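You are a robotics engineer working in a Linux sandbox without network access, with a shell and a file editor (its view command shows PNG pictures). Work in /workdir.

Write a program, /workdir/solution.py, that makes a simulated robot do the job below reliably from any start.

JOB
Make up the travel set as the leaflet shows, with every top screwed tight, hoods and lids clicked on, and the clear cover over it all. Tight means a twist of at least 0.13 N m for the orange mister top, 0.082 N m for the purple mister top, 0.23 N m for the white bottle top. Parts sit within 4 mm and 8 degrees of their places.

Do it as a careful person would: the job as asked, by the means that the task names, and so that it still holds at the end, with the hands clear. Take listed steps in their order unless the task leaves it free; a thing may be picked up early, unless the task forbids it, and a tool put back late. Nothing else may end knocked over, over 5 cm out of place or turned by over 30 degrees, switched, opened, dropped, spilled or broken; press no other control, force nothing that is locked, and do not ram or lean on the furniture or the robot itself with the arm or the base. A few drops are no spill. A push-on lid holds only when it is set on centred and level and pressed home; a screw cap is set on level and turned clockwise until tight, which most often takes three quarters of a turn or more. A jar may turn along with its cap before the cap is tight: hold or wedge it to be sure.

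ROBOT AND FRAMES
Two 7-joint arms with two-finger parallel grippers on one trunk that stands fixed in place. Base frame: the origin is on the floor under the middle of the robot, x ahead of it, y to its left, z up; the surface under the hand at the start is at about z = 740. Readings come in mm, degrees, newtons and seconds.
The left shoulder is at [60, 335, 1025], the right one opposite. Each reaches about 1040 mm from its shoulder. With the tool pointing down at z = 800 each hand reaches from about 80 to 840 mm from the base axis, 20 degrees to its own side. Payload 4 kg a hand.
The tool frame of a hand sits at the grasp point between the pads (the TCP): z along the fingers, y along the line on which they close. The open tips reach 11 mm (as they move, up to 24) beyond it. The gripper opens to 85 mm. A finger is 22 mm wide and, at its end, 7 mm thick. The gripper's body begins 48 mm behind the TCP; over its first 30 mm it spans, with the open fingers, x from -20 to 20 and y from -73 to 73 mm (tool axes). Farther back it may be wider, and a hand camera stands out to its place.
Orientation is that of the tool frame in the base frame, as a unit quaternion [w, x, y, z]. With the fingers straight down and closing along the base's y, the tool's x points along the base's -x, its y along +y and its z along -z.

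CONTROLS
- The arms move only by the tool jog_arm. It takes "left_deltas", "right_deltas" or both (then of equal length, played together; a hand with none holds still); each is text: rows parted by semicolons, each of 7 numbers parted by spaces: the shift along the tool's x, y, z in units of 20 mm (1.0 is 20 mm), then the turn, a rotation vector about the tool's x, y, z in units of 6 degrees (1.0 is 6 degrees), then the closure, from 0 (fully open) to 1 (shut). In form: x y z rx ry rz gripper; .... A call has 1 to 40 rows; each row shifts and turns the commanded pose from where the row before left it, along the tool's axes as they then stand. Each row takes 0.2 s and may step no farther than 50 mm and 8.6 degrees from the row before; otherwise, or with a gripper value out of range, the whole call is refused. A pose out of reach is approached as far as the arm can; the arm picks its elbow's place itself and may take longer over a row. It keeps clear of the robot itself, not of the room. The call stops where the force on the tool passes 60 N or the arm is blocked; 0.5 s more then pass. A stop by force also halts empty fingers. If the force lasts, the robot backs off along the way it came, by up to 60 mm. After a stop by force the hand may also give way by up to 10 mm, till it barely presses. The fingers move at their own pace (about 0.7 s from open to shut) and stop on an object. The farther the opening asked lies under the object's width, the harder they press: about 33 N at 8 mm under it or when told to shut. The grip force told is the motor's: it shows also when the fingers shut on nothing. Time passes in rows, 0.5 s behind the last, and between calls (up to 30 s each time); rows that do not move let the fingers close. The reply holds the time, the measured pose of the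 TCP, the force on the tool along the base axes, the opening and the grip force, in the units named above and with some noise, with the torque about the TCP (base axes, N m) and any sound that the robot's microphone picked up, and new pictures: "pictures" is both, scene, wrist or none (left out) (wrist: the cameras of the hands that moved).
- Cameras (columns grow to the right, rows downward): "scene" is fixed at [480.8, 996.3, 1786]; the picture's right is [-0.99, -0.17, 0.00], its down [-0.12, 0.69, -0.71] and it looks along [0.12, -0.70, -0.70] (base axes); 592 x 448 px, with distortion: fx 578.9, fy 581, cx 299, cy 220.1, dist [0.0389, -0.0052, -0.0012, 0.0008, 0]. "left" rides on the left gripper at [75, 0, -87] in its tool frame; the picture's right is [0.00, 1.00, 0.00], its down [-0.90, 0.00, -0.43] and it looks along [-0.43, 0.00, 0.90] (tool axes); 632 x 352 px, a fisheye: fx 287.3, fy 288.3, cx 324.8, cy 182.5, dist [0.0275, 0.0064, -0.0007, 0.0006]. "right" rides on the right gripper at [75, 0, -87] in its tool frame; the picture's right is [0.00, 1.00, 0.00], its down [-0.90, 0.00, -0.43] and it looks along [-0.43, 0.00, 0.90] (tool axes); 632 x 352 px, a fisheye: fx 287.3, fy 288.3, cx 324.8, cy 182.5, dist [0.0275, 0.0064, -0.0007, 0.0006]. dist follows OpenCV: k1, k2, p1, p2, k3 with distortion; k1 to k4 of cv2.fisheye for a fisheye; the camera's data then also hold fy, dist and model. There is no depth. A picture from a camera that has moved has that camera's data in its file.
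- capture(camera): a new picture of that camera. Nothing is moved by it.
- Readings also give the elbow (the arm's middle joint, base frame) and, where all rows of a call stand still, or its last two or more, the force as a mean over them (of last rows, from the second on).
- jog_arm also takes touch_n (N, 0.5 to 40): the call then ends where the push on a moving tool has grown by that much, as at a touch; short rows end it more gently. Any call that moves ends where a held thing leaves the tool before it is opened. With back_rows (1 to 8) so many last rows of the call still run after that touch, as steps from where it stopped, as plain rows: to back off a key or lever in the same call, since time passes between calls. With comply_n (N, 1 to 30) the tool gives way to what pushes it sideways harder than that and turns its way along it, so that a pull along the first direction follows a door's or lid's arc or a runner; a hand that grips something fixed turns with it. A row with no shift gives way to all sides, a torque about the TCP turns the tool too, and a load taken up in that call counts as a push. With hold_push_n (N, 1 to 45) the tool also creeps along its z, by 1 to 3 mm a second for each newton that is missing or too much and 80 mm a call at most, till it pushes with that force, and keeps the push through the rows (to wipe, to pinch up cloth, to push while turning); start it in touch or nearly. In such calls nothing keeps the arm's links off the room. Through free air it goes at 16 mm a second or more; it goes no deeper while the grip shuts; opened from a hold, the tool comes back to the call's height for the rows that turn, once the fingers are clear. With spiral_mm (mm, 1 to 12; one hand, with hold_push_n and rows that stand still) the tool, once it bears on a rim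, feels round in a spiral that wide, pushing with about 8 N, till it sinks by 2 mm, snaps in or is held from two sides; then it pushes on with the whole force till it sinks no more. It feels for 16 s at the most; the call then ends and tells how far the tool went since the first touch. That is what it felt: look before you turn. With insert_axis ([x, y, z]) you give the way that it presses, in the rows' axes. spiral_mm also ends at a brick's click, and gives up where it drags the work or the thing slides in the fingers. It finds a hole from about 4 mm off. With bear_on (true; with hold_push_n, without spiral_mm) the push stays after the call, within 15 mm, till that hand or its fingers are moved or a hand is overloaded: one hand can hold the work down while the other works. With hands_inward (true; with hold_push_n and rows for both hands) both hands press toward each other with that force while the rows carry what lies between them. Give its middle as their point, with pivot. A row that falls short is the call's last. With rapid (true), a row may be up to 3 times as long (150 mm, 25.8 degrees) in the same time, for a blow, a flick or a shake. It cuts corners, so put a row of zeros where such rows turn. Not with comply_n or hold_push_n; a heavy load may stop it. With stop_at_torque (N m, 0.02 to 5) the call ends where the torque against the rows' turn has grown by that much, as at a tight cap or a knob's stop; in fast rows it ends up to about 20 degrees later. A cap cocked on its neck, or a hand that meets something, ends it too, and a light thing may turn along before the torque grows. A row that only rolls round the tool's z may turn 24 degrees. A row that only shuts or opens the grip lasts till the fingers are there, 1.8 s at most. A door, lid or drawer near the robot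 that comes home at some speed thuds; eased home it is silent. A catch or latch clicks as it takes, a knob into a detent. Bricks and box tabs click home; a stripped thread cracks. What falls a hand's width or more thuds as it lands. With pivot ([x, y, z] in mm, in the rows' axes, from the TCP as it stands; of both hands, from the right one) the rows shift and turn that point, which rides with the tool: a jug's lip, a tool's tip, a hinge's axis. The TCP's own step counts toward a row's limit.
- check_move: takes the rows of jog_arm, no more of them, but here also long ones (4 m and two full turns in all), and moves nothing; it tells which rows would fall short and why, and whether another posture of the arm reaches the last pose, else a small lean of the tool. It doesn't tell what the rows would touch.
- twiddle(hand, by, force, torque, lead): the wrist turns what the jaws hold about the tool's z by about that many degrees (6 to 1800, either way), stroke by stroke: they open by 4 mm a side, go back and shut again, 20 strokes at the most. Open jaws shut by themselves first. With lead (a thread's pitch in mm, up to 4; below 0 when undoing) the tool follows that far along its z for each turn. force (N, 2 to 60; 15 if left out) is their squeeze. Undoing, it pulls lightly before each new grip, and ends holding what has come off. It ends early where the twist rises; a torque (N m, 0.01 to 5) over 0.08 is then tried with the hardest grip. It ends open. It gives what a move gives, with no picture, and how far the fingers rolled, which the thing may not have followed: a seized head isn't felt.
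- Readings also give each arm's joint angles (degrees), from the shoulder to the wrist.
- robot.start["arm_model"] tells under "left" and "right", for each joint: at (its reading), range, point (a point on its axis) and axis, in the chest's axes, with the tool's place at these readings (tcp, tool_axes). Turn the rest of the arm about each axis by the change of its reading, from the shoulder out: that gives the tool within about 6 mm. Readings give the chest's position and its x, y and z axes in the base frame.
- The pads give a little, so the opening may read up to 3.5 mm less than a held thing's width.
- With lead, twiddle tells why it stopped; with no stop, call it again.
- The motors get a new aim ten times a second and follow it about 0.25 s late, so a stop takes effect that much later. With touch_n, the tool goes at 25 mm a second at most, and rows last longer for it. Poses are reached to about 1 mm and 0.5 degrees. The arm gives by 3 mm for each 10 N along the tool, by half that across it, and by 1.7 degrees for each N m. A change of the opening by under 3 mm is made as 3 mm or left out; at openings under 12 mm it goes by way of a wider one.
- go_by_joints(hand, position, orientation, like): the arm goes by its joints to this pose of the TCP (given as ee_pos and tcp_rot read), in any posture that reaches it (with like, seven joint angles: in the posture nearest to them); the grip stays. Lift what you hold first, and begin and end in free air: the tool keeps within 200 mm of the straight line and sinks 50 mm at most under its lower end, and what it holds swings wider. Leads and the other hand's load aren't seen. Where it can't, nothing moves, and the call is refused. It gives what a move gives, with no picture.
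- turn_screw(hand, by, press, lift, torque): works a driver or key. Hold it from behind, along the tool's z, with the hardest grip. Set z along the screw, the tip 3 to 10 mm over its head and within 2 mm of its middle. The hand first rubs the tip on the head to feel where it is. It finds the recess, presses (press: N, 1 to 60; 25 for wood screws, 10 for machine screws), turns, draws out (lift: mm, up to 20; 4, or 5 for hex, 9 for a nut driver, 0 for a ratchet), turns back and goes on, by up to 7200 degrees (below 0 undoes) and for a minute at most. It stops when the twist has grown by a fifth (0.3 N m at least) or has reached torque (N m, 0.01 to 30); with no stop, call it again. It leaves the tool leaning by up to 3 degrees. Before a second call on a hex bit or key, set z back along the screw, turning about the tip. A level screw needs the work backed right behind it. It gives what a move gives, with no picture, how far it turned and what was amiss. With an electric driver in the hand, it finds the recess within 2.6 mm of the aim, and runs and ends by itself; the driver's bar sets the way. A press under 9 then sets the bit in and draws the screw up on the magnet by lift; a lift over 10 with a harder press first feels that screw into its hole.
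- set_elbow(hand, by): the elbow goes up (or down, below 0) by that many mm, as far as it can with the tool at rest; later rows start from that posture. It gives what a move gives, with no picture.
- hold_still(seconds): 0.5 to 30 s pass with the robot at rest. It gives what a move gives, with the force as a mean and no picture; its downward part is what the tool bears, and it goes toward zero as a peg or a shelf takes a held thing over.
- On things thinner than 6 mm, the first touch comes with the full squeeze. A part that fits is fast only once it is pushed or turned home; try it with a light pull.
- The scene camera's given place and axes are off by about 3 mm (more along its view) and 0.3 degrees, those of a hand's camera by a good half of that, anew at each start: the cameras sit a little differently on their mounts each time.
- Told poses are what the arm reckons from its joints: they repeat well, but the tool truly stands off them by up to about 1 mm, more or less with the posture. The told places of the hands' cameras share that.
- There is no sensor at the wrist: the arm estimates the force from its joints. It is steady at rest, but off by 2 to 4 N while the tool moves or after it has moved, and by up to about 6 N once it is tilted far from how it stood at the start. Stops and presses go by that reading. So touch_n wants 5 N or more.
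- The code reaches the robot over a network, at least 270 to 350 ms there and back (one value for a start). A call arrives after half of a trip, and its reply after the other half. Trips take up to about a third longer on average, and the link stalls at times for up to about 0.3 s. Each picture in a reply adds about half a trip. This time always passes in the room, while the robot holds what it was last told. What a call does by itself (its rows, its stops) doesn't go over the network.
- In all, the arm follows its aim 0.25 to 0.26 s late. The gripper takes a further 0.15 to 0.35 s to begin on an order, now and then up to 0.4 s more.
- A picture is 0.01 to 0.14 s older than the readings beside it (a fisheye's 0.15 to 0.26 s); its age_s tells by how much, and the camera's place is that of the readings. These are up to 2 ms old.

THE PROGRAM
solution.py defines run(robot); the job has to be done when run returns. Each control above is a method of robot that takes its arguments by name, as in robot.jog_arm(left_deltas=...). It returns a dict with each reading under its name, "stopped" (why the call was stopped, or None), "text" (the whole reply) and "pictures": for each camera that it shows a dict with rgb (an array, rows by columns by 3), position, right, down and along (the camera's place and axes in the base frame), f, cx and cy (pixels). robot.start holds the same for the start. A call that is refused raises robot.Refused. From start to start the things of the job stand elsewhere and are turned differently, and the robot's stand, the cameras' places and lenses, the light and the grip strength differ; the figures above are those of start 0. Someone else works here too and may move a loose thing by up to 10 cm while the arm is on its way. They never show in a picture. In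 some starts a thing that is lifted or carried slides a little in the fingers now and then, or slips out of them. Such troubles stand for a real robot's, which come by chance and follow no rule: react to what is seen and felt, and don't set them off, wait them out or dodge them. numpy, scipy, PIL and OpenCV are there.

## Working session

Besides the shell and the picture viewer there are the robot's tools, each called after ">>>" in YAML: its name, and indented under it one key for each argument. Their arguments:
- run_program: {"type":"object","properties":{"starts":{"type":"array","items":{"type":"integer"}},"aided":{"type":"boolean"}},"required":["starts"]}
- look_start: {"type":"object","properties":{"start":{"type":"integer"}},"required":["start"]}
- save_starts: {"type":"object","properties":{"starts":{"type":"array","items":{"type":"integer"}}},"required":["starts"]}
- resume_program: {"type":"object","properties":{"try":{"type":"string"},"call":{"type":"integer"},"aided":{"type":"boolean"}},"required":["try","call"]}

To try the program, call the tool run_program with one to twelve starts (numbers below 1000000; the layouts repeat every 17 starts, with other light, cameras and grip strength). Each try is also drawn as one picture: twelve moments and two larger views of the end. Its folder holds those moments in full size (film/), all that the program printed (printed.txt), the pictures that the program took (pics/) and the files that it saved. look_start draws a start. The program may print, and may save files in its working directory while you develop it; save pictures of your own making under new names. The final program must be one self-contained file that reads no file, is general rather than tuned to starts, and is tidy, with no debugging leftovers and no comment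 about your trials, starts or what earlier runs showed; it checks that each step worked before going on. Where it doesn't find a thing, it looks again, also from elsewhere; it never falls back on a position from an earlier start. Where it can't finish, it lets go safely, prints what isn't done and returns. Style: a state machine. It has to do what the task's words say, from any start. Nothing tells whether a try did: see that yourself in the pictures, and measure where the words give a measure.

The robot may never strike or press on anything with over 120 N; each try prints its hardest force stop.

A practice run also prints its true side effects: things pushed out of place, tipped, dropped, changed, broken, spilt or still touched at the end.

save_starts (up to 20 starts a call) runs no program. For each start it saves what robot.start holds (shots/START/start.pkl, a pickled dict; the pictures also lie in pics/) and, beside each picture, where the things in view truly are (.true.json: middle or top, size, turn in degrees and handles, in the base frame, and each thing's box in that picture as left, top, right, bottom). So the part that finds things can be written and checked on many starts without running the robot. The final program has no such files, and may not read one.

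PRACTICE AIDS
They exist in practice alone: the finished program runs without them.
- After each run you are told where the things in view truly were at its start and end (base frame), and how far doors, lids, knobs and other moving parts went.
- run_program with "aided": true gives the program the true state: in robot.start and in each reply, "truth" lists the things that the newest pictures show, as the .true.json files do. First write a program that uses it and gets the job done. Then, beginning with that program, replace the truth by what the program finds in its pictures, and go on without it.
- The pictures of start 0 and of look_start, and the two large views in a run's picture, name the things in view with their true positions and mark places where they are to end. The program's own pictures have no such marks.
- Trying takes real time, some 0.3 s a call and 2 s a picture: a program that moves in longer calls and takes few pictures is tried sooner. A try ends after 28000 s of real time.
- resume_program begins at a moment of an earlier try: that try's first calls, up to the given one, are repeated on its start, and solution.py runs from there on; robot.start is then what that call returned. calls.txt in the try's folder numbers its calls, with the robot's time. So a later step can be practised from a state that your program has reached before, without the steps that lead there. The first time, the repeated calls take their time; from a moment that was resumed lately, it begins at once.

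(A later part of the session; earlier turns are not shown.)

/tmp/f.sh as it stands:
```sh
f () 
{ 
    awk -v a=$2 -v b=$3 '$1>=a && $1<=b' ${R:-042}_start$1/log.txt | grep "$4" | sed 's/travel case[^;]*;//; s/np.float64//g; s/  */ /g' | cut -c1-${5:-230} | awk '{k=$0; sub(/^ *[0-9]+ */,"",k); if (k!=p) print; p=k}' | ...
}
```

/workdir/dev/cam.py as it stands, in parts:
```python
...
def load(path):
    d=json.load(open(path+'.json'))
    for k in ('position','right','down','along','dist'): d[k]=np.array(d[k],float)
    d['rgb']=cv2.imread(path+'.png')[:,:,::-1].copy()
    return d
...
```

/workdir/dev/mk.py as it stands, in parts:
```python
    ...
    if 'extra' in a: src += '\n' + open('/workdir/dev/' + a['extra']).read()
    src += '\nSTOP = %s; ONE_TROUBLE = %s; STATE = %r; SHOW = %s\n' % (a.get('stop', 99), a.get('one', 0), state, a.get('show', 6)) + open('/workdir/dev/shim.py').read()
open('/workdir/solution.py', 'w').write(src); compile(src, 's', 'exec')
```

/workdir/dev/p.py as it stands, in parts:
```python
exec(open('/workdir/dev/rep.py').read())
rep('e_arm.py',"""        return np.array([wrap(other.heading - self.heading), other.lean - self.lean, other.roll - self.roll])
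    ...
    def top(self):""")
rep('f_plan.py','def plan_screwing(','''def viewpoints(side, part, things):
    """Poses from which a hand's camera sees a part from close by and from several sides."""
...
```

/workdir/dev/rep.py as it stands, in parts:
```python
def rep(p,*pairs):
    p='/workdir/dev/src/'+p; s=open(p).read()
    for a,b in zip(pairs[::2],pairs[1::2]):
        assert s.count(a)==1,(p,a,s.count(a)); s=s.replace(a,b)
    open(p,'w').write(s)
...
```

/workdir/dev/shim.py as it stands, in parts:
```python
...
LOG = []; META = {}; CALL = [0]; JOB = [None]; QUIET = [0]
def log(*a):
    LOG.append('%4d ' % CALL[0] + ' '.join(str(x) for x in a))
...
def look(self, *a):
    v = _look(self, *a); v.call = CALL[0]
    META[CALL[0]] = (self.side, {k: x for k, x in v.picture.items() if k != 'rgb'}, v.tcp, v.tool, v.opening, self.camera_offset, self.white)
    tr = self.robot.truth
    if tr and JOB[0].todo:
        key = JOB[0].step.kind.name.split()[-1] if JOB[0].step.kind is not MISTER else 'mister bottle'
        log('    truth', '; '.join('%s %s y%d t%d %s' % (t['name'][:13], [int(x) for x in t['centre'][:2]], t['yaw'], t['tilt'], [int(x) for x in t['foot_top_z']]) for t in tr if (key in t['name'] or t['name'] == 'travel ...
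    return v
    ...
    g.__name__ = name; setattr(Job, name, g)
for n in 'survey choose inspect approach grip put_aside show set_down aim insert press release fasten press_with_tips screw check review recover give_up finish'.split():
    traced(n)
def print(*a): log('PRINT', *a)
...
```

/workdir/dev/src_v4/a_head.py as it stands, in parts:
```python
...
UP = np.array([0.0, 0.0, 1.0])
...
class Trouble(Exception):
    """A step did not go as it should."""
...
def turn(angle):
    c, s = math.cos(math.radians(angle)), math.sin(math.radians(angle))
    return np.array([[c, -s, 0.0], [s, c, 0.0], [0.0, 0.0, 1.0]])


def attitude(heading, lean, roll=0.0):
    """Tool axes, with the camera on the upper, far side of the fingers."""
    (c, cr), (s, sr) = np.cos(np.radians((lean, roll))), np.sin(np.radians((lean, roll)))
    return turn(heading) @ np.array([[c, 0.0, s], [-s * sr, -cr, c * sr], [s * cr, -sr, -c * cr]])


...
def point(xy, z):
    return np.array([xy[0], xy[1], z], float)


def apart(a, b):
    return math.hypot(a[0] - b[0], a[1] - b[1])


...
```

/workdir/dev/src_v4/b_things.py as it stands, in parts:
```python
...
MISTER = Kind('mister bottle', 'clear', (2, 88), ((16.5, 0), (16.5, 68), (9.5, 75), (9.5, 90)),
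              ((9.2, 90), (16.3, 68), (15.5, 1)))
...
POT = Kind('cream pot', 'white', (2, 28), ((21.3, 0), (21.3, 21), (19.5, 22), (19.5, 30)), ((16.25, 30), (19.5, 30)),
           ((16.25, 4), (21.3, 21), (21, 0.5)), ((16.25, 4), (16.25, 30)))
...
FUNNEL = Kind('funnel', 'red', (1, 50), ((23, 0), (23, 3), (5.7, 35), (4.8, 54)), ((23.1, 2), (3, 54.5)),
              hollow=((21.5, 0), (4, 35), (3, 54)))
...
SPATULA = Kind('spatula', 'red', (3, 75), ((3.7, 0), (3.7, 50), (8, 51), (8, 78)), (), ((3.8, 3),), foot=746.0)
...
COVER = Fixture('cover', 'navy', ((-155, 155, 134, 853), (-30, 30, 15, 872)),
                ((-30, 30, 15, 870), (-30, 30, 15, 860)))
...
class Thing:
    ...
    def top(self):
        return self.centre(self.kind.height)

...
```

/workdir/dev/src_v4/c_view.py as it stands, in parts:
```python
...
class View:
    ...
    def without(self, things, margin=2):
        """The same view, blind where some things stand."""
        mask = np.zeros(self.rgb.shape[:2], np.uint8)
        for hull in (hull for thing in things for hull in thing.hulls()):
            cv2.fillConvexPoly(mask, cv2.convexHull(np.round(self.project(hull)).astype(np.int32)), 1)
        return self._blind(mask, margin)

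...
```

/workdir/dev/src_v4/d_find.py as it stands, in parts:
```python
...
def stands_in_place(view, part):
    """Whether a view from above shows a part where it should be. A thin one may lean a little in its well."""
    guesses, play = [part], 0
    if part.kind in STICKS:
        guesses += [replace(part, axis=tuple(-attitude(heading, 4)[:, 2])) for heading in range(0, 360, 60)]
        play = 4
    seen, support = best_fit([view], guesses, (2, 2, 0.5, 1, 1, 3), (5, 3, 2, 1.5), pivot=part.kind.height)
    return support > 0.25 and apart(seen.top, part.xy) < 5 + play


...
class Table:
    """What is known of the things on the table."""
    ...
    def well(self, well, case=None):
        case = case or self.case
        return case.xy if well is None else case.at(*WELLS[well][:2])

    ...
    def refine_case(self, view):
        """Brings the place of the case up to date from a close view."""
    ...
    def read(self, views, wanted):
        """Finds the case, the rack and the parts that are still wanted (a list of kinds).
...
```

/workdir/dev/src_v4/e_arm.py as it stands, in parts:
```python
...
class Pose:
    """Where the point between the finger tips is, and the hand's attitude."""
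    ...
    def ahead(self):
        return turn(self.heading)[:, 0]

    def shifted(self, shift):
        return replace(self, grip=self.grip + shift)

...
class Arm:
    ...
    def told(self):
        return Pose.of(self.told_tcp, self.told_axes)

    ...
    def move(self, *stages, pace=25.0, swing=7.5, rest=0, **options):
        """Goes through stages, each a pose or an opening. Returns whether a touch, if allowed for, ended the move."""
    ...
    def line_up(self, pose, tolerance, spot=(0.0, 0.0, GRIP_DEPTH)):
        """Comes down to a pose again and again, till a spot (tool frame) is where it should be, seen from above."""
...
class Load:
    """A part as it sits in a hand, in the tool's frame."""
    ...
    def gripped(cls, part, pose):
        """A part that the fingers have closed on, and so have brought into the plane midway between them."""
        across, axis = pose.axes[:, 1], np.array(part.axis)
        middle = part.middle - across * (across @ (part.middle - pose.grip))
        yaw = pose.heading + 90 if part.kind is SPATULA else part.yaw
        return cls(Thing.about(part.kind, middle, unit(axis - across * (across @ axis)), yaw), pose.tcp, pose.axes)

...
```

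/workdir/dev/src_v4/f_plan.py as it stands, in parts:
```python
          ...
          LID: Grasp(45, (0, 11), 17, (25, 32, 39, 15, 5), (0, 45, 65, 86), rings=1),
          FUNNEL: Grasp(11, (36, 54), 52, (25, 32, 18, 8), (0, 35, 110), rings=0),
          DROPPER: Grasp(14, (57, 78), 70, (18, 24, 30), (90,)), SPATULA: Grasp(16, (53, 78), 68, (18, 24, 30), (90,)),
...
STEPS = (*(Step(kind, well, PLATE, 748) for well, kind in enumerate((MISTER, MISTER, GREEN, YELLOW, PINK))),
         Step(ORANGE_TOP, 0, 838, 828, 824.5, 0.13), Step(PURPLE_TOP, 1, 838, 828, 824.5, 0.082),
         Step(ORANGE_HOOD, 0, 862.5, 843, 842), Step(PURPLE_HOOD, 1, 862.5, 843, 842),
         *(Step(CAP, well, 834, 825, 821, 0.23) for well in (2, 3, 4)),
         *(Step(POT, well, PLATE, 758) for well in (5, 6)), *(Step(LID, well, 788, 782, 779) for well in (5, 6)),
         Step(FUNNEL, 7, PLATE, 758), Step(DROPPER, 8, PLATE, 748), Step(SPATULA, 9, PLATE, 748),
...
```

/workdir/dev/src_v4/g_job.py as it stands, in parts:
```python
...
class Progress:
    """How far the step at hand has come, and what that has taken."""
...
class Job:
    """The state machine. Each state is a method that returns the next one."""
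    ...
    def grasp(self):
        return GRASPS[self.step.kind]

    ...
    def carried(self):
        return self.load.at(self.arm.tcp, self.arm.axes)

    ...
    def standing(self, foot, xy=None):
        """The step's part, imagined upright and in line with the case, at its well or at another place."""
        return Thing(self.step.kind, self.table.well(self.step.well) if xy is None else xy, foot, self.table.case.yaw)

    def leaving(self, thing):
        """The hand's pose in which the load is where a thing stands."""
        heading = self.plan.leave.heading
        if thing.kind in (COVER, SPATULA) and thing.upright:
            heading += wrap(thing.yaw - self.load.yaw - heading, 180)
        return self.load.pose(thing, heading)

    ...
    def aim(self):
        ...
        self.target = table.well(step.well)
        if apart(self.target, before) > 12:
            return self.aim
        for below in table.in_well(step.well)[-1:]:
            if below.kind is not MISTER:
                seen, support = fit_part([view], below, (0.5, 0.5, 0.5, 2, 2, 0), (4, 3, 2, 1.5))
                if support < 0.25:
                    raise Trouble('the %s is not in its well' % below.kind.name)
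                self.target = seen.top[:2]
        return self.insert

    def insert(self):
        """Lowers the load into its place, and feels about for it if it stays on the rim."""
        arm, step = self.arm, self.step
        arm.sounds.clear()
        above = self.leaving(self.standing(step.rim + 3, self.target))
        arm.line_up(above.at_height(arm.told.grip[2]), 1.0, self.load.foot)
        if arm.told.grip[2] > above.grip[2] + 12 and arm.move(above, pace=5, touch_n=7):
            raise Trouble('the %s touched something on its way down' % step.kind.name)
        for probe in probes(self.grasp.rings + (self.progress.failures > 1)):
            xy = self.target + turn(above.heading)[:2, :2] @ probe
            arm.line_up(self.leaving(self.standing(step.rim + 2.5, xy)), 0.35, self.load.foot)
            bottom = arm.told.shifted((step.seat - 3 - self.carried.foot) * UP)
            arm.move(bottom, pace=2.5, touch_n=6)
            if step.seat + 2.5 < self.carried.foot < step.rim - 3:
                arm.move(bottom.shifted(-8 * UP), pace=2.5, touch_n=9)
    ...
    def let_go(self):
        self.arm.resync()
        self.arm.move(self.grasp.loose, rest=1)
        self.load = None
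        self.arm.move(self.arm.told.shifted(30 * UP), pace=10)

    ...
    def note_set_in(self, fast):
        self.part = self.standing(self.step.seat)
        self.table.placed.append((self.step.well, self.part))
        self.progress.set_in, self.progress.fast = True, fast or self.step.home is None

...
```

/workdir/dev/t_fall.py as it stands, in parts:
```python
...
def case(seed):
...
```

```bash
cd /workdir; python - <<'E'
exec(open('/workdir/dev/rep.py').read())
rep('f_plan.py',"(0, 35, 110), rings=0),","(0, 35, 110)),")
rep('g_job.py',"""                self.target = seen.top[:2]
        return self.insert
""","""                self.target = seen.top[:2]
        return self.tip_in if step.kind is FUNNEL else self.insert

    def tip_in(self):
        \"\"\"The funnel's wide rim has hardly any play. Its near edge goes in first, and stays on the wall as it is righted.\"\"\"
        arm, step, leave = self.arm, self.step, self.plan.leave
        above, *way = (self.leaving(replace(self.standing(foot, self.target + shift * leave.ahead[:2]),
                                            axis=tuple(-attitude(leave.heading, tilt)[:, 2])))
                       for shift, foot, tilt in ((2, step.rim + 10, 12), (2, step.rim + 2, 12), (-2, step.rim + 1, 12),
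                                                 (-4.5, step.rim - 6, 2), (-4, step.seat - 3, 0)))
        arm.line_up(above, 0.6, self.load.foot)
        arm.move(*way, pace=2, swing=2.5, touch_n=9)
        if self.carried.foot > step.seat + 5:
            arm.move(above, pace=6)
            raise Trouble('the funnel does not go in')
        return self.release
""")
s=open('/workdir/dev/shim.py').read().replace("aim insert press","aim tip_in insert press"); open('/workdir/dev/shim.py','w').write(s)
E
cat > dev/x7.py <<'E'
# experiment: the funnel alone, tipped into its well again and again with deliberate aim errors
TRIALS = [(0, 0), (1.5, 0), (-1.5, 0), (0, 1.5), (0, -1.5), (1.2, 1.2), (-1.2, -1.2), (1.2, -1.2), (-1.2, 1.2), (0, 0), 'rim', (0, 0)]
RES = []
_init = Job.__init__
def init(self, robot):
    _init(self, robot); self.todo = [STEPS[16]]
Job.__init__ = init
_read = Table.read
Table.read = lambda self, views, wanted: _read(self, views, [FUNNEL] if self.rack else [s.kind for s in STEPS])
_tip = Job.tip_in
def tip_in(self):
    arm, step = self.arm, self.step
    if len(RES) >= len(TRIALS): return _tip(self)
    err = TRIALS[len(RES)]; heading = self.plan.leave.heading; case = self.table.case.xy
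    self.progress = Progress()
    if err == 'rim':
        a = np.random.default_rng(int(case[0] * 100)).uniform(0, 360)
        arm.line_up(self.leaving(self.standing(step.rim + 1, self.target + 2.5 * turn(a)[:2, 0])), 0.6, self.load.foot)
        RES.append('rim'); return self.release
    self.target = self.target + turn(heading)[:2, :2] @ err
    try: _tip(self)
    except Trouble:
        RES.append('NOTIN'); raise
    foot = self.carried.foot; F = np.linalg.norm(arm.read('wrist_force'))
    self.let_go()
    view = arm.look(40, Pose(point(self.target, 860), heading, 25))
    tr = [t for t in self.robot.truth if 'funnel' in t['name']][0]
    self.table.refine_case(view.without([self.standing(step.seat)]))
    good = tr['foot_top_z'][0] < 760 and tr['tilt'] < 2
    RES.append('ok' if good else 'BAD')
    log('TRIAL', err, 'foot %.1f F%.0f' % (foot, F), 'true', tr['foot_top_z'], tr['tilt'], 'case moved %.1f' % apart(case, self.table.case.xy))
    if len(RES) == len(TRIALS):
        LOG.insert(0, '!! ' + ' '.join(RES)); return self.finish
    if not good:
        self.note_set_in(True); return self.check
    part = self.standing(step.seat)
    pose = self.plan.hold.pose(part, heading)
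    arm.move(self.grasp.wide); arm.line_up(pose.shifted(25 * UP), 1.0); arm.move(pose, pace=5, touch_n=8)
    arm.move(2, rest=1); self.load = Load.gripped(part, arm.pose)
    arm.move(arm.told.shifted(25 * UP), pace=4)
    return self.aim
Job.tip_in = tip_in
E
python dev/mk.py extra=x7.py show=3
```

```text
(no output)
```

>>> run_program:
  starts: [40,15,47,38,1,42]
  aided: true

```text
start 40: the program ran to its end; ended at 453 s after 188 calls; force stops 0; side effects: none; picture: runs/047_start40/film.png
truly, at the start (base frame, mm): travel case middle [703.0, 33.0, 755.0], turned -85.0 degrees; mister bottle middle [657.0, -184.0, 785.0], turned -106.0 degrees; mister bottle middle [641.0, -245.0, 785.0], turned -121.0 degrees; green squeeze bottle middle [567.0, 25.0, 783.0], turned -100.0 degrees; yellow squeeze bottle middle [573.0, -126.0, 783.0], turned -60.0 degrees; pink squeeze bottle middle [521.0, -55.0, 783.0], turned -86.0 degrees; cream pot middle [549.0, 204.0, 755.0], turned -125.0 degrees; cream pot middle [581.0, 116.0, 755.0], turned -85.0 degrees; travel funnel middle [577.0, 276.0, 767.0], turned -83.0 degrees; dropper middle [724.0, -354.0, 788.0], turned -92.0 degrees; cream spatula middle [726.0, -304.0, 785.0], turned -92.0 degrees; case cover middle [673.0, 421.0, 806.0], turned -11.0 degrees; orange mister top middle [728.0, -239.0, 803.0], turned -92.0 degrees; orange mister hood middle [658.0, -297.0, 752.0], turned -79.0 degrees; purple mister top middle [730.0, -184.0, 803.0], turned -92.0 degrees; purple mister hood middle [542.0, -343.0, 752.0], turned -107.0 degrees
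truly, at the end (base frame, mm): travel case middle [701.0, 34.0, 755.0], turned -85.0 degrees; mister bottle middle [657.0, -184.0, 785.0], turned -106.0 degrees; mister bottle middle [641.0, -245.0, 785.0], turned -121.0 degrees; green squeeze bottle middle [567.0, 25.0, 783.0], turned -100.0 degrees; yellow squeeze bottle middle [573.0, -126.0, 783.0], turned -60.0 degrees; pink squeeze bottle middle [521.0, -55.0, 783.0], turned -86.0 degrees; cream pot middle [549.0, 204.0, 755.0], turned -125.0 degrees; cream pot middle [581.0, 116.0, 755.0], turned -85.0 degrees; travel funnel middle [672.0, 8.0, 785.0], turned -95.0 degrees; dropper middle [724.0, -354.0, 788.0], turned -92.0 degrees; cream spatula middle [726.0, -304.0, 785.0], turned -92.0 degrees; case cover middle [723.0, 415.0, 806.0], turned -11.0 degrees; orange mister top middle [728.0, -239.0, 803.0], turned -92.0 degrees; orange mister hood middle [658.0, -297.0, 752.0], turned -79.0 degrees; purple mister top middle [730.0, -184.0, 803.0], turned -92.0 degrees; purple mister hood middle [542.0, -343.0, 752.0], turned -107.0 degrees
left | 0 | cpu 27 |   85 !! TROUBLE tip_in the funnel does not go in |   85 !! put_aside funnel at well 8 deliver |  164 !! TROUBLE aim the left arm stopped: stopped in row 1 (left hand): the held thing left the tool; the comm

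start 15: the program ran to its end; ended at 423 s after 184 calls; force stops 0; side effects: none; picture: runs/047_start15/film.png
truly, at the start (base frame, mm): travel case middle [733.0, 24.0, 755.0], turned -91.0 degrees; mister bottle middle [621.0, -185.0, 785.0], turned -86.0 degrees; mister bottle middle [638.0, -258.0, 785.0], turned -89.0 degrees; green squeeze bottle middle [549.0, 34.0, 783.0], turned -94.0 degrees; yellow squeeze bottle middle [557.0, -133.0, 783.0], turned -55.0 degrees; pink squeeze bottle middle [620.0, 11.0, 783.0], turned -100.0 degrees; cream pot middle [598.0, 182.0, 755.0], turned -83.0 degrees; cream pot middle [610.0, 108.0, 755.0], turned -94.0 degrees; travel funnel middle [545.0, 265.0, 767.0], turned -128.0 degrees; dropper middle [712.0, -379.0, 788.0], turned -119.0 degrees; cream spatula middle [736.0, -335.0, 785.0], turned -119.0 degrees; case cover middle [713.0, 425.0, 806.0], turned 3.0 degrees; orange mister top middle [767.0, -278.0, 803.0], turned -119.0 degrees; orange mister hood middle [578.0, -293.0, 752.0], turned -89.0 degrees; purple mister top middle [793.0, -230.0, 803.0], turned -119.0 degrees; purple mister hood middle [560.0, -378.0, 752.0], turned -83.0 degrees
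truly, at the end (base frame, mm): travel case middle [732.0, 25.0, 755.0], turned -92.0 degrees; mister bottle middle [621.0, -185.0, 785.0], turned -86.0 degrees; mister bottle middle [638.0, -258.0, 785.0], turned -89.0 degrees; green squeeze bottle middle [549.0, 34.0, 783.0], turned -94.0 degrees; yellow squeeze bottle middle [557.0, -133.0, 783.0], turned -55.0 degrees; pink squeeze bottle middle [620.0, 11.0, 783.0], turned -100.0 degrees; cream pot middle [598.0, 182.0, 755.0], turned -83.0 degrees; cream pot middle [610.0, 108.0, 755.0], turned -94.0 degrees; travel funnel middle [700.0, 5.0, 790.0], turned -140.0 degrees; dropper middle [712.0, -379.0, 788.0], turned -119.0 degrees; cream spatula middle [736.0, -335.0, 785.0], turned -119.0 degrees; case cover middle [713.0, 425.0, 806.0], turned 3.0 degrees; orange mister top middle [767.0, -278.0, 803.0], turned -119.0 degrees; orange mister hood middle [578.0, -293.0, 752.0], turned -89.0 degrees; purple mister top middle [793.0, -230.0, 803.0], turned -119.0 degrees; purple mister hood middle [560.0, -378.0, 752.0], turned -83.0 degrees
left | 0 | cpu 16

start 47: the program ran to its end; ended at 403 s after 179 calls; force stops 0; side effects: none; picture: runs/047_start47/film.png
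truly, at the start (base frame, mm): travel case middle [710.0, 42.0, 755.0], turned -75.0 degrees; mister bottle middle [641.0, -174.0, 785.0], turned -86.0 degrees; mister bottle middle [643.0, -241.0, 785.0], turned -93.0 degrees; green squeeze bottle middle [561.0, 42.0, 783.0], turned -89.0 degrees; yellow squeeze bottle middle [543.0, -118.0, 783.0], turned -118.0 degrees; pink squeeze bottle middle [563.0, -44.0, 783.0], turned -80.0 degrees; cream pot middle [544.0, 194.0, 755.0], turned -95.0 degrees; cream pot middle [528.0, 113.0, 755.0], turned -87.0 degrees; travel funnel middle [535.0, 274.0, 767.0], turned -75.0 degrees; dropper middle [772.0, -375.0, 788.0], turned -69.0 degrees; cream spatula middle [754.0, -328.0, 785.0], turned -69.0 degrees; case cover middle [742.0, 387.0, 806.0], turned 1.0 degrees; orange mister top middle [731.0, -267.0, 803.0], turned -69.0 degrees; orange mister hood middle [626.0, -296.0, 752.0], turned -97.0 degrees; purple mister top middle [712.0, -216.0, 803.0], turned -69.0 degrees; purple mister hood middle [562.0, -390.0, 752.0], turned -84.0 degrees
truly, at the end (base frame, mm): travel case middle [709.0, 43.0, 755.0], turned -75.0 degrees; mister bottle middle [641.0, -174.0, 785.0], turned -86.0 degrees; mister bottle middle [643.0, -241.0, 785.0], turned -93.0 degrees; green squeeze bottle middle [561.0, 42.0, 783.0], turned -89.0 degrees; yellow squeeze bottle middle [543.0, -118.0, 783.0], turned -118.0 degrees; pink squeeze bottle middle [563.0, -44.0, 783.0], turned -80.0 degrees; cream pot middle [544.0, 194.0, 755.0], turned -95.0 degrees; cream pot middle [528.0, 113.0, 755.0], turned -87.0 degrees; travel funnel middle [684.0, 14.0, 785.0], turned -96.0 degrees; dropper middle [772.0, -375.0, 788.0], turned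 -69.0 degrees; cream spatula middle [754.0, -328.0, 785.0], turned -69.0 degrees; case cover middle [742.0, 387.0, 806.0], turned 1.0 degrees; orange mister top middle [731.0, -267.0, 803.0], turned -69.0 degrees; orange mister hood middle [626.0, -296.0, 752.0], turned -97.0 degrees; purple mister top middle [712.0, -216.0, 803.0], turned -69.0 degrees; purple mister hood middle [562.0, -390.0, 752.0], turned -84.0 degrees
left | 0 | cpu 16

start 38: the program ran to its end; ended at 446 s after 200 calls; force stops 0; side effects: none; picture: runs/047_start38/film.png
truly, at the start (base frame, mm): travel case middle [721.0, 49.0, 755.0], turned -97.0 degrees; mister bottle middle [680.0, -155.0, 785.0], turned -94.0 degrees; mister bottle middle [625.0, -159.0, 785.0], turned -86.0 degrees; green squeeze bottle middle [543.0, 35.0, 783.0], turned -102.0 degrees; yellow squeeze bottle middle [580.0, -87.0, 783.0], turned -78.0 degrees; pink squeeze bottle middle [565.0, -25.0, 783.0], turned -88.0 degrees; cream pot middle [550.0, 208.0, 755.0], turned -103.0 degrees; cream pot middle [578.0, 137.0, 755.0], turned -104.0 degrees; travel funnel middle [551.0, 278.0, 767.0], turned -85.0 degrees; dropper middle [769.0, -368.0, 788.0], turned -92.0 degrees; cream spatula middle [771.0, -318.0, 785.0], turned -92.0 degrees; case cover middle [741.0, 430.0, 806.0], turned -16.0 degrees; orange mister top middle [774.0, -253.0, 803.0], turned -92.0 degrees; orange mister hood middle [669.0, -244.0, 752.0], turned -128.0 degrees; purple mister top middle [776.0, -198.0, 803.0], turned -92.0 degrees; purple mister hood middle [649.0, -360.0, 752.0], turned -116.0 degrees
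truly, at the end (base frame, mm): travel case middle [720.0, 49.0, 755.0], turned -97.0 degrees; mister bottle middle [680.0, -155.0, 785.0], turned -94.0 degrees; mister bottle middle [625.0, -159.0, 785.0], turned -86.0 degrees; green squeeze bottle middle [543.0, 35.0, 783.0], turned -102.0 degrees; yellow squeeze bottle middle [580.0, -87.0, 783.0], turned -78.0 degrees; pink squeeze bottle middle [565.0, -25.0, 783.0], turned -88.0 degrees; cream pot middle [550.0, 208.0, 755.0], turned -103.0 degrees; cream pot middle [578.0, 137.0, 755.0], turned -104.0 degrees; travel funnel middle [687.0, 30.0, 791.0], turned -93.0 degrees; dropper middle [769.0, -368.0, 788.0], turned -92.0 degrees; cream spatula middle [771.0, -318.0, 785.0], turned -92.0 degrees; case cover middle [741.0, 430.0, 806.0], turned -16.0 degrees; orange mister top middle [774.0, -253.0, 803.0], turned -92.0 degrees; orange mister hood middle [669.0, -244.0, 752.0], turned -128.0 degrees; purple mister top middle [776.0, -198.0, 803.0], turned -92.0 degrees; purple mister hood middle [649.0, -360.0, 752.0], turned -116.0 degrees
left | 0 | cpu 20 |  106 !! TROUBLE tip_in the funnel does not go in |  106 !! put_aside funnel at well 8 deliver

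start 1: the program ran to its end; ended at 409 s after 179 calls; force stops 0; side effects: none; picture: runs/047_start1/film.png
truly, at the start (base frame, mm): travel case middle [713.0, 46.0, 755.0], turned -96.0 degrees; mister bottle middle [645.0, -159.0, 785.0], turned -83.0 degrees; mister bottle middle [616.0, -243.0, 785.0], turned -84.0 degrees; green squeeze bottle middle [571.0, 35.0, 783.0], turned -71.0 degrees; yellow squeeze bottle middle [578.0, -119.0, 783.0], turned -103.0 degrees; pink squeeze bottle middle [537.0, -49.0, 783.0], turned -62.0 degrees; cream pot middle [531.0, 207.0, 755.0], turned -91.0 degrees; cream pot middle [585.0, 116.0, 755.0], turned -109.0 degrees; travel funnel middle [586.0, 323.0, 767.0], turned -105.0 degrees; dropper middle [712.0, -365.0, 788.0], turned -94.0 degrees; cream spatula middle [715.0, -315.0, 785.0], turned -94.0 degrees; case cover middle [675.0, 445.0, 806.0], turned -3.0 degrees; orange mister top middle [719.0, -250.0, 803.0], turned -94.0 degrees; purple mister top middle [722.0, -195.0, 803.0], turned -94.0 degrees; purple mister hood middle [650.0, -367.0, 752.0], turned -116.0 degrees; white bottle top middle [553.0, -199.0, 751.0], turned -74.0 degrees
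truly, at the end (base frame, mm): travel case middle [713.0, 46.0, 755.0], turned -96.0 degrees; mister bottle middle [645.0, -159.0, 785.0], turned -83.0 degrees; mister bottle middle [616.0, -243.0, 785.0], turned -84.0 degrees; green squeeze bottle middle [571.0, 35.0, 783.0], turned -71.0 degrees; yellow squeeze bottle middle [578.0, -119.0, 783.0], turned -103.0 degrees; pink squeeze bottle middle [537.0, -49.0, 783.0], turned -62.0 degrees; cream pot middle [531.0, 207.0, 755.0], turned -91.0 degrees; cream pot middle [585.0, 116.0, 755.0], turned -109.0 degrees; travel funnel middle [678.0, 28.0, 791.0], turned -142.0 degrees; dropper middle [712.0, -365.0, 788.0], turned -94.0 degrees; cream spatula middle [715.0, -315.0, 785.0], turned -94.0 degrees; case cover middle [616.0, 462.0, 806.0], turned -2.0 degrees; orange mister top middle [719.0, -250.0, 803.0], turned -94.0 degrees; orange mister hood middle [783.0, -211.0, 752.0], turned -82.0 degrees; purple mister top middle [722.0, -195.0, 803.0], turned -94.0 degrees; purple mister hood middle [650.0, -367.0, 752.0], turned -116.0 degrees
left | 0 | cpu 15

start 42: the program ran to its end; ended at 439 s after 192 calls; force stops 0; side effects: none; picture: runs/047_start42/film.png
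truly, at the start (base frame, mm): travel case middle [673.0, 38.0, 755.0], turned -91.0 degrees; mister bottle middle [674.0, -182.0, 785.0], turned -86.0 degrees; mister bottle middle [640.0, -252.0, 785.0], turned -88.0 degrees; green squeeze bottle middle [562.0, 24.0, 783.0], turned -96.0 degrees; yellow squeeze bottle middle [528.0, -110.0, 783.0], turned -79.0 degrees; pink squeeze bottle middle [558.0, -42.0, 783.0], turned -100.0 degrees; cream pot middle [561.0, 195.0, 755.0], turned -93.0 degrees; cream pot middle [531.0, 113.0, 755.0], turned -107.0 degrees; travel funnel middle [542.0, 279.0, 767.0], turned -81.0 degrees; dropper middle [760.0, -351.0, 788.0], turned -115.0 degrees; cream spatula middle [781.0, -305.0, 785.0], turned -115.0 degrees; case cover middle [743.0, 418.0, 806.0], turned -2.0 degrees; orange mister top middle [808.0, -246.0, 803.0], turned -115.0 degrees; orange mister hood middle [676.0, -304.0, 752.0], turned -70.0 degrees; purple mister top middle [831.0, -196.0, 803.0], turned -115.0 degrees; purple mister hood middle [654.0, -385.0, 752.0], turned -98.0 degrees
truly, at the end (base frame, mm): travel case middle [672.0, 39.0, 755.0], turned -91.0 degrees; mister bottle middle [674.0, -182.0, 785.0], turned -86.0 degrees; mister bottle middle [640.0, -252.0, 785.0], turned -88.0 degrees; green squeeze bottle middle [562.0, 24.0, 783.0], turned -96.0 degrees; yellow squeeze bottle middle [528.0, -110.0, 783.0], turned -79.0 degrees; pink squeeze bottle middle [558.0, -42.0, 783.0], turned -100.0 degrees; cream pot middle [561.0, 195.0, 755.0], turned -93.0 degrees; cream pot middle [531.0, 113.0, 755.0], turned -107.0 degrees; travel funnel middle [640.0, 18.0, 785.0], turned -89.0 degrees; dropper middle [760.0, -351.0, 788.0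], turned -115.0 degrees; cream spatula middle [781.0, -305.0, 785.0], turned -115.0 degrees; case cover middle [743.0, 418.0, 806.0], turned -2.0 degrees; orange mister top middle [808.0, -246.0, 803.0], turned -115.0 degrees; orange mister hood middle [676.0, -304.0, 752.0], turned -70.0 degrees; purple mister top middle [831.0, -196.0, 803.0], turned -115.0 degrees; purple mister hood middle [654.0, -385.0, 752.0], turned -98.0 degrees
left | 0 | cpu 21 |   87 !! TROUBLE tip_in the funnel does not go in |   87 !! put_aside funnel at well 8 deliver
```

```bash
cd /workdir/runs; for s in 15 40 47 38 42 1; do echo "-- $s $(grep -c TRIAL 047_start$s/log.txt) $(grep TRIAL 047_start$s/log.txt | grep -vc 'true \[75[789], 81[123]\] 0') foot $(grep TRIAL 047_start$s/log.txt | sed 's/.*foot \([0-9.]*\) F\([0-9]*\).*/\1/' | tr '\n' ' ')"; tail -8 047_start$s/log.txt | grep -E "fit|truth" | cut -c1-200; done; R=047; . /tmp/f.sh; f 40 80 86 '\. ' 330; f 42 83 88 '\. ' 330;  f 38 102 107 '\. ' 330; f 40 156 190 '' 200 60
```

```text
-- 15 10 10 foot 759.4 759.0 760.1 759.4 759.7 758.4 759.9 758.7 759.3 759.2 
 181     fit funnel(700.6,3.8,758.0 y-91.7 ax0.0,0.0) -> funnel(700.7,5.0,758.0 y-91.7 ax-0.3,0.1) top [700.47   5.07 812.04] s0.40
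-- 40 8 8 foot 758.8 758.6 760.0 758.8 758.9 759.4 758.4 759.5 
 185     fit funnel(671.8,8.7,759.3 y94.1 ax0.0,-0.2) -> funnel(671.8,8.7,759.3 y94.1 ax-0.1,-0.3) top [671.76   8.43 813.3 ] s0.64
-- 47 10 10 foot 759.6 758.3 759.7 759.9 758.9 758.6 759.9 758.6 759.2 759.5 
 176     fit funnel(685.5,12.3,758.0 y-75.6 ax0.0,0.0) -> funnel(685.6,12.6,758.2 y-75.6 ax0.7,-0.1) top [686.25  12.48 812.23] s0.79
-- 38 9 9 foot 759.4 758.7 759.9 759.6 759.6 760.2 759.4 760.5 759.7 
 197     fit funnel(686.9,31.0,758.0 y-97.0 ax0.0,0.0) -> funnel(686.8,29.7,758.0 y-97.0 ax-0.2,-0.5) top [686.65  29.24 812.04] s0.40
-- 42 9 9 foot 759.4 758.9 759.6 759.9 758.4 760.1 758.8 760.0 759.7 
 189     fit funnel(640.0,17.5,758.0 y-91.2 ax0.0,0.0) -> funnel(639.8,17.6,758.2 y-91.2 ax-0.7,0.0) top [639.17  17.59 812.24] s0.78
-- 1 10 10 foot 758.8 758.2 760.1 759.0 759.4 758.1 759.7 758.6 759.1 759.0 
 176     fit funnel(678.2,27.7,758.0 y-95.8 ax0.0,0.0) -> funnel(678.3,28.5,758.1 y-95.8 ax0.1,-0.2) top [678.47  28.3  812.06] s0.36
 80 . jog l 200s [619.7 36.8 828. ] h-28.0 l24.8 r-0.0 F [-0.5, -0.3, 0.1] o 10.8 30.0 J 
 81 . jog l 201s [619.6 36.8 827.6] h-28.0 l24.8 r-0.0 F [-0.5, 0.0, -0.1] o 10.8 29.5 J 
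 82 . jog l 204s [664.4 10.1 830.7] h-28.0 l37.3 r-0.1 F [-1.8, -0.9, 0.1] o 10.8 29.2 J 
 83 . jog l 205s [665.2 10.5 830.5] h-28.0 l37.8 r0.2 F [-2.4, -0.8, -0.9] o 10.8 29.5 J 
 84 . jog l 210s [671.3 8.8 816.6] h-28.2 l26.8 r0.1 F [-1.3, 0.4, -0.4] o 9.9 25.1 J {'touch_n': 9} ["stopped in row 17 (left hand): the force on the tool changed by as much as was asked; the commanded pose now lies on the row's line, as far "]
 85 . jog l 211s [665.3 10.9 830.8] h-28.0 l37.7 r-0.1 F [-0.3, -0.5, -2.2] o 9.9 25.9 J 
 85 plan left funnel(576.0,275.4,740.0 y-0.0 ax0.0,0.0 ?) take [576. 275.4 792. ] h-6.5 l25.0 r0.0 leave [570.4 299.5 791.7] h-3.9 l25.6 r0.0 VIA funnel(570.0,300.0,740.0 y0.0 ax-0.0,-0.0)
 86 . jog l 213s [665.5 10.9 836.7] h-28.0 l37.6 r-0.0 F [-0.5, -0.4, -2.4] o 9.9 25.3 J 
 83 . jog l 204s [588.1 46.1 883.8] h-28.8 l24.8 r0.0 F [0.4, -1.5, 1.1] o 10.8 31.5 J 
 84 . jog l 205s [588.3 45.8 884.2] h-28.8 l24.8 r0.0 F [0.7, -1.2, 0.9] o 10.8 32.0 J 
 85 . jog l 208s [632.7 19.3 829.7] h-28.5 l37.3 r-0.0 F [2.2, 0.2, -0.3] o 10.8 31.2 J 
 86 . jog l 212s [635.1 18.8 816.5] h-28.8 l26.9 r0.2 F [1.4, 2.1, 1.6] o 10.8 31.8 J {'touch_n': 9} ["stopped in row 15 (left hand): the force on the tool changed by as much as was asked; the commanded pose now lies on the row's line, as far "]
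 87 . jog l 214s [633.4 20.2 830.1] h-28.5 l37.0 r-0.2 F [3.7, 1.8, 0.9] o 10.8 31.9 J 
 87 plan left funnel(541.8,280.0,740.0 y-0.0 ax0.0,0.0 ?) take [541.8 280. 792. ] h-22.7 l25.0 r0.0 leave [555.3 285.1 791.5] h-5.8 l25.4 r0.0 VIA funnel(555.0,285.0,740.0 y0.0 ax-0.0,-0.0)
 88 . jog l 216s [633.1 19.9 836.2] h-28.4 l37.0 r-0.4 F [3.1, 1.2, -0.1] o 10.8 31.9 J 
 102 . jog l 238s [633.7 56.8 827. ] h-25.7 l24.9 r0.1 F [-1.0, -0.1, 1.8] o 10.8 29.7 J 
 103 . jog l 241s [680.4 35.8 830. ] h-25.5 l37.7 r0.0 F [-1.4, -0.4, 0.9] o 10.8 29.6 J 
 104 . jog l 242s [680.5 35.1 830.6] h-26.0 l37.7 r0.1 F [-1.1, 0.3, 0.8] o 10.8 29.2 J 
 105 . jog l 246s [683.5 31.8 820.3] h-26.1 l27.6 r0.2 F [-0.8, 0.6, 0.9] o 10.8 29.4 J {'touch_n': 9} ["stopped in row 15 (left hand): the force on the tool changed by as much as was asked; the commanded pose now lies on the row's line, as far "]
 106 . jog l 247s [680.8 35.9 829.9] h-26.0 l37.3 r0.1 F [-1.0, -0.9, 1.6] o 10.8 29.3 J 
 106 plan left funnel(549.9,278.5,740.0 y0.0 ax0.0,0.0 ?) take [549.9 278.5 792. ] h-6.6 l25.0 r0.0 leave [569.6 330.1 791.1] h-0.6 l25.5 r0.0 VIA funnel(570.0,330.0,740.0 y0.0 ax-0.0,-0.0)
 107 . jog l 249s [680.4 35.2 835.9] h-25.9 l37.4 r-0.0 F [-0.8, -0.5, 0.4] o 10.8 29.7 J 
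 156 . jog l 362s [667.9 12.9 833.4] h-28.2 l25.8 r0.2 F [-3.0, 0.5, -2.4] o 18.4 0.2 J 
 157 . jog l 364s [669.7 10.5 854.2] h-28.2 l25.0 r-0.3 F [-1.9, 0.6, -1.7] o 40.5 0.2 J 
 157 truth travel funnel [671, 10] y-97 t0 [758, 812]
 157 case case(700.2,33.7,740.0 y-85.1 ax0.0,0.0) s0.96
 157 TRIAL (-1.2, 1.2) foot 759.5 F4 true [758.0, 812.0] 0 case moved 0.7
 158 . jog l 366s [669.5 10.5 855.2] h-28.3 l25.0 r-0.3 F [-1.4, 0.5, -1.8] o 24.4 0.1 J 
 159 . jog l 368s [669.4 9.2 829.4] h-28.3 l25.0 r-0.3 F [-1.6, 1.5, -1.1] o 24.4 0.1 J 
 160 . jog l 369s [671.3 9.8 833.9] h-27.7 l24.8 r0.2 F [-0.9, -0.4, -0.7] o 24.4 0.0 J 
 161 . jog l 371s [670.8 9.3 808.7] h-27.7 l24.7 r0.1 F [-0.8, 0.7, 0.5] o 24.4 0.0 J {'touch_n': 8} 
 162 . jog l 373s [670.9 9.2 809. ] h-27.7 l24.7 r0.1 F [-1.0, 0.7, 0.8] o 11.3 28.4 J 
 163 . jog l 375s [671.1 9.8 834. ] h-27.7 l24.7 r0.1 F [-1.4, 0.5, -2.9] o 9.9 0.0 J 
 163 == aim funnel at well 8
 164 . jog l 376s [671.2 9.7 833.6] h-27.7 l24.7 r0.1 F [-1.4, 0.3, -3.0] o 2.8 0.0 J ['stopped in row 1 (left hand): the held thing left the tool; the commanded pose is now the measured one']
 164 !! TROUBLE aim the left arm stopped: stopped in row 1 (left hand): the held thing left the tool; the commanded pose is now the measured one
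 164 PRINT aim: the left arm stopped: stopped in row 1 (left hand): the held thing left the tool; the commanded pose is now the measured one
 164 == recover funnel at well 8
 165 . jog l 377s [671.2 9.7 833.7] h-27.7 l24.7 r0.1 F [-1.3, 0.5, -2.9] o 2.8 0.0 J 
 166 . jog l 380s [670.7 9.5 950.2] h-27.7 l24.7 r0.1 F [-1.3, 1.3, -2.0] o 2.8 0.0 J 
 167 . go_ l 385s [ 400.2 449.8 1040. ] h19.9 l9.9 r-0.1 F [0.6, -0.5, 0.5] o 2.8 0.1 J [-92 20 -93 104 25 68 -26] 
 167 == survey funnel at well 8
 168 . go_ r 388s [ 559.7 -275.7 949.7] h12.0 l24.9 r0.2 F [0.1, -1.0, -1.3] o 85.1 0.1 J [-44 34 -71 109 53 43 -40] 
 169 . jog r 390s [ 559. -275.2 918.7] h12.0 l25.2 r-0.4 F [3.7, 1.1, -1.6] o 85.1 0.1 J 
 169 truth travel funnel [672, 8] y-95 t0 [758, 812]
 170 . jog r 394s [558.4 -45.7 918.3] h11.9 l25.1 r-0.3 F [3.2, -1.7, 0.1] o 85.1 0.1 J 
 170 truth travel funnel [672, 8] y-95 t0 [758, 812]
 171 . jog r 397s [728.5 -45.4 918.8] h12.0 l25.0 r-0.3 F [0.6, -0.2, -2.8] o 85.1 0.1 J 
 171 truth travel funnel [672, 8] y-95 t0 [758, 812]
 172 . jog r 400s [ 729.1 -275.3 919.5] h12.0 l25.0 r-0.3 F [1.0, 0.5, 1.0] o 85.1 0.1 J 
 172 truth travel funnel [672, 8] y-95 t0 [758, 812]
 173 . jog r 402s [ 728.7 -275.2 950. ] h12.0 l25.2 r-0.3 F [1.4, -1.6, -0.6] o 85.1 0.0 J 
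 174 . go_ r 406s [ 400.3 -450.1 1039.8] h-20.1 l10.2 r0.1 F [0.6, 0.7, -0.6] o 85.1 0.1 J [-93 20 -93 105 25 68 -26] 
 175 . go_ l 408s [559.3 424.9 949.8] h12.0 l24.9 r0.1 F [-0.5, 2.3, -0.4] o 2.8 0.1 J [-58 35 -72 108 59 48 -53] 
 176 . jog l 412s [559.9 424.3 918.2] h12.0 l25.0 r0.0 F [-0.6, 1.2, 0.4] o 84.9 0.0 J 
 176 truth travel funnel [672, 8] y-95 t0 [758, 812]
 177 . jog l 416s [559.2 174.5 918.5] h12.0 l25.0 r0.0 F [-0.3, 1.9, 0.2] o 84.9 0.0 J 
 177 truth travel funnel [672, 8] y-95 t0 [758, 812]
 178 . jog l 418s [729.1 175.1 919.3] h12.0 l25.2 r0.0 F [-1.8, 1.4, -1.4] o 84.9 0.1 J 
 178 truth travel funnel [672, 8] y-95 t0 [758, 812]
 179 . jog l 422s [728.9 424.9 919. ] h12.0 l25.2 r-0.1 F [0.1, -0.6, -1.7] o 84.9 0.0 J 
 179 truth travel funnel [672, 8] y-95 t0 [758, 812]
 179 case case(700.9,32.7,740.0 y-85.0 ax0.0,0.0) s0.94
 179 search funnel funnel(669.3,9.5,758.3 y53.6 ax3.3,-2.8) 0.113
 179 world ['case(700.9,32.7,740.0 y-85.0 ax0.0,0.0)', 'rack(729.0,-275.0,740.0 y-93.0 ax0.0,0.0)', 'funnel(669.3,9.5,758.3 y53.6 ax3.3,-2.8 ?)'] [array([-3.03, 1.42, 1.84]), array([ 0.73, 0.88, -0.84
 179 == choose funnel at well 8
 179 == inspect funnel at well 8
 180 . jog l 428s [729. 423.7 950.3] h12.0 l25.2 r-0.1 F [0.9, 0.6, -2.3] o 84.9 0.1 J 
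 181 . go_ l 433s [607.1 41.7 950.6] h-28.1 l49.9 r-0.1 F [-0.4, 0.9, -2.5] o 84.9 0.0 J [ -12 39 -58 116 119 33 -103] 
 182 . jog l 435s [607.1 42.8 872.1] h-28.1 l50.3 r0.0 F [-2.1, 0.4, -1.4] o 84.9 0.0 J 
 182 truth travel funnel [672, 8] y-95 t0 [758, 812]
 183 . jog l 438s [680. 105.8 872.3] h-28.2 l31.3 r0.1 F [-0.7, -0.6, -2.2] o 84.9 0.1 J 
 183 truth travel funnel [672, 8] y-95 t0 [758, 812]
 184 . jog l 440s [658.4 15.7 871.5] h-28.4 l18.9 r0.1 F [-1.3, 1.5, -0.8] o 84.9 0.1 J 
 184 truth travel funnel [672, 8] y-95 t0 [758, 812]
 185 . jog l 443s [594.8 -53.1 872.1] h-28.2 l31.4 r0.0 F [-1.4, 0.4, -1.5] o 84.9 0.1 J 
 185 truth travel funnel [672, 8] y-95 t0 [758, 812]
 185 search funnel funnel(671.8,8.7,759.3 y94.1 ax0.0,-0.2) 0.098
 185 fit funnel(671.8,8.7,759.3 y94.1 ax0.0,-0.2) -> funnel(671.8,8.7,759.3 y94.1 ax-0.1,-0.3) top [671.76 8.43 813.3 ] s0.64
 185 inspected done funnel(671.9,8.1,758.0 y-85.0 ax0.0,0.0)
 185 PRINT done: funnel at well 8
 185 == finish []
```

```bash
cd /workdir; grep -h TRIAL runs/047*/log.txt | sed 's/.*true//; s/case.*//' | sort | uniq -c; cat > dev/t_chk.py <<'E'
import re,glob,collections,numpy as np
R=collections.defaultdict(list)
for f in sorted(glob.glob('/workdir/runs/04[1235]_*/log.txt')):
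    L=open(f).read().split('\n')
    for i,l in enumerate(L):
        m=re.match(r' *(\d+) == check (.*)',l)
        if not m: continue
        j=i+1; s=None
        while j<len(L) and ' == ' not in L[j] and 'PRINT' not in L[j]:
            x=re.search(r' fit .* s([\d.]+)$',L[j])
            if x: s=float(x[1])
            j+=1
        if s is not None: R[re.sub(r' at well.*','',m[2])].append((s,f.split('/')[-2][:3]+'_'+f.split('/')[-2][9:]+':'+m[1]))
for k,v in R.items():
    v.sort(); print('%-18s n%3d med %.2f p10 %.2f'%(k,len(v),np.median([s for s,_ in v]),np.percentile([s for s,_ in v],10)),v[:4])
E
python dev/t_chk.py; sed -n 451,493p dev/src/d_find.py; grep -n "def fit_edges" -A48 dev/src/d_find.py
```

```text
     56  [758.0, 812.0] 0 
mister bottle      n 93 med 0.67 p10 0.58 [(0.17, '042_25:394'), (0.49, '043_28:52'), (0.51, '042_1:34'), (0.55, '041_13:64')]
green bottle       n 45 med 0.90 p10 0.89 [(0.85, '043_28:71'), (0.87, '041_11:105'), (0.88, '045_44:122'), (0.89, '041_13:136')]
yellow bottle      n 45 med 0.91 p10 0.89 [(0.87, '043_28:94'), (0.88, '045_44:145'), (0.89, '041_11:123'), (0.89, '041_13:158')]
pink bottle        n 46 med 0.87 p10 0.84 [(0.81, '043_28:113'), (0.82, '045_44:197'), (0.83, '041_11:144'), (0.83, '041_13:208')]
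orange mister top  n 43 med 0.74 p10 0.66 [(0.65, '041_10:237'), (0.65, '043_28:191'), (0.66, '042_22:427'), (0.66, '042_25:779')]
purple mister top  n 44 med 0.76 p10 0.67 [(0.65, '041_11:289'), (0.65, '042_24:580'), (0.65, '043_26:232'), (0.65, '043_29:244')]
purple hood        n 40 med 0.84 p10 0.69 [(0.68, '041_8:513'), (0.68, '042_4:321'), (0.69, '043_29:322'), (0.69, '043_36:295')]
white bottle top   n130 med 0.88 p10 0.83 [(0.69, '041_9:585'), (0.73, '042_24:704'), (0.78, '043_33:522'), (0.78, '045_41:699')]
cream pot          n 90 med 0.58 p10 0.54 [(0.5, '045_48:673'), (0.52, '041_5:998'), (0.52, '042_24:793'), (0.52, '042_4:670')]
pot lid            n 75 med 0.79 p10 0.74 [(0.71, '042_1:754'), (0.72, '041_7:2313'), (0.72, '043_28:624'), (0.72, '045_47:808')]
dropper            n 45 med 0.95 p10 0.91 [(0.89, '043_28:665'), (0.9, '041_11:3395'), (0.9, '043_36:665'), (0.9, '045_45:832')]
orange hood        n 38 med 0.81 p10 0.74 [(0.61, '045_46:362'), (0.7, '043_29:296'), (0.71, '041_8:397'), (0.74, '042_3:309')]
funnel             n 41 med 0.78 p10 0.77 [(0.76, '041_13:1132'), (0.76, '041_2:1190'), (0.76, '041_7:2333'), (0.76, '045_39:799')]
spatula            n 40 med 0.64 p10 0.56 [(0.54, '045_38:832'), (0.54, '045_42:907'), (0.56, '041_13:1296'), (0.56, '042_24:1117')]
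cover              n 24 med 0.69 p10 0.64 [(0.59, '042_1:927'), (0.64, '045_43:816'), (0.64, '045_49:857'), (0.65, '042_22:1020')]
        if score <= 0.025 or support < (0.3 if kind is MISTER or in_hole else 0.42):
            self.refuted.append(part)
            raise Trouble('no %s is where one seemed to be' % kind.name)
        if kind in HOODS:
            found = right_way_round(views, found)
        level = self.level_under(found)
        gap = found.surface()[:, 2].min() - level
        if in_hole:
            found.foot = foot
        elif abs(found.axis[2]) > 0.975 and kind not in RACK_HOLES and abs(gap) < 8.5:
            found = Thing.about(kind, found.middle, np.sign(found.axis[2]) * UP).resting(level)
        elif gap < 3.5 and (level == TABLE or gap > -6):
            found = found.resting(level)
        self.loose.append(found)
        return found

    @staticmethod
    def locate(view, part):
        """Measures the place of a part in a close view from above."""
        if part.upright:
            rough, score = Table._spot(view, part)
            guesses = [replace(rough, xy=rough.xy + shift) for shift in itertools.product((0, -2.5, 2.5), repeat=2)]
            found, support = best_fit([view], guesses, (3, 3, 0.3, 0.1, 0.1, 5), (4, 3, 2, 1.5))
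        else:
            found, support = fit_part([view], part, (2, 2, 0.3, 1, 1, 3), (4, 3, 2, 1.5), pivot=np.mean(part.kind.tinted))
            score = support
        if support < (0.25 if score > 0.05 else 0.5):
            part.doubtful = True
            raise Trouble('the %s is not where it was seen' % part.kind.name)
        part.xy, part.yaw = found.xy, found.yaw
        if not part.upright:
            part.foot, part.axis = found.foot, found.axis

    @staticmethod
    def _spot(view, part):
        """The likeliest place, near the known one, of a standing part, and how well it fits there."""
        if part.kind is COVER:
            rough, score = find_fixture([view], Chart.around(part.xy, 70, 1.5), COVER)
            return replace(rough, yaw=part.yaw + wrap(rough.yaw - part.yaw, 180)), score
        chart = Chart.around(part.xy, 20 + part.kind.radius, 1)
        score = evidence([view], chart, part.kind, part.foot) * (np.hypot(chart.x - part.xy[0], chart.y - part.xy[1]) < 16)
        crest = score >= 0.6 * score.max()
        return replace(part, xy=np.array([chart.x[crest].mean(), chart.y[crest].mean()])), score.max()
```

```bash
cd /workdir; python - <<'E'
exec(open('/workdir/dev/rep.py').read())
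rep('g_job.py',"if self.carried.foot > step.seat + 5:","if self.carried.foot > step.seat + 3.5:")
rep('d_find.py',"    return support > 0.25 and apart(seen.top, part.xy) < 5 + play\n","    faint = part.kind in (MISTER, POT, SPATULA, COVER)\n    return support > (0.42 if faint else 0.55) and apart(seen.top, part.xy) < 5 + play\n")
E
bash dev/bang.sh 045 40 41 44 | cut -c1-900
```

```text
### 40: 43 DROP 1 |96 DROP 2 |355 DROP 8 |417 DROP 9 |600 choose NOROOM white bottle top |621 inspect no white bottle top there |642 choose NOROOM white bottle top x6 |747 GIVEUP white bottle top |869 insert the funnel does not go in |869 put_aside funnel deliver |904 insert the funnel does not go in |904 put_aside funnel deliver |969 insert the funnel does not go in |969 put_aside funnel deliver |1034 insert the funnel does not go in |1034 put_aside funnel deliver |1099 insert the left arm stopped: the held thing left the tool; the commanded pose is |1210 insert the funnel does not go in |1210 put_aside funnel deliver |1279 insert the funnel does not go in |1279 put_aside funnel deliver |1348 insert the funnel does not go in |1348 GIVEUP funnel |1348 put_aside funnel deliver
### 41: 23 DROP 0 |91 choose NOROOM mister bottle x8 |245 GIVEUP mister bottle |336 DROP 5 |476 DROP 9 |742 approach the left arm stopped: the arm was blocked (hand on something outside); x2
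### 44: 61 DROP 1 |157 DROP 4 |395 DROP 9 |633 approach the cream pot is not where it was seen |703 DROP 14 |896 GIVEUP pot lid
```

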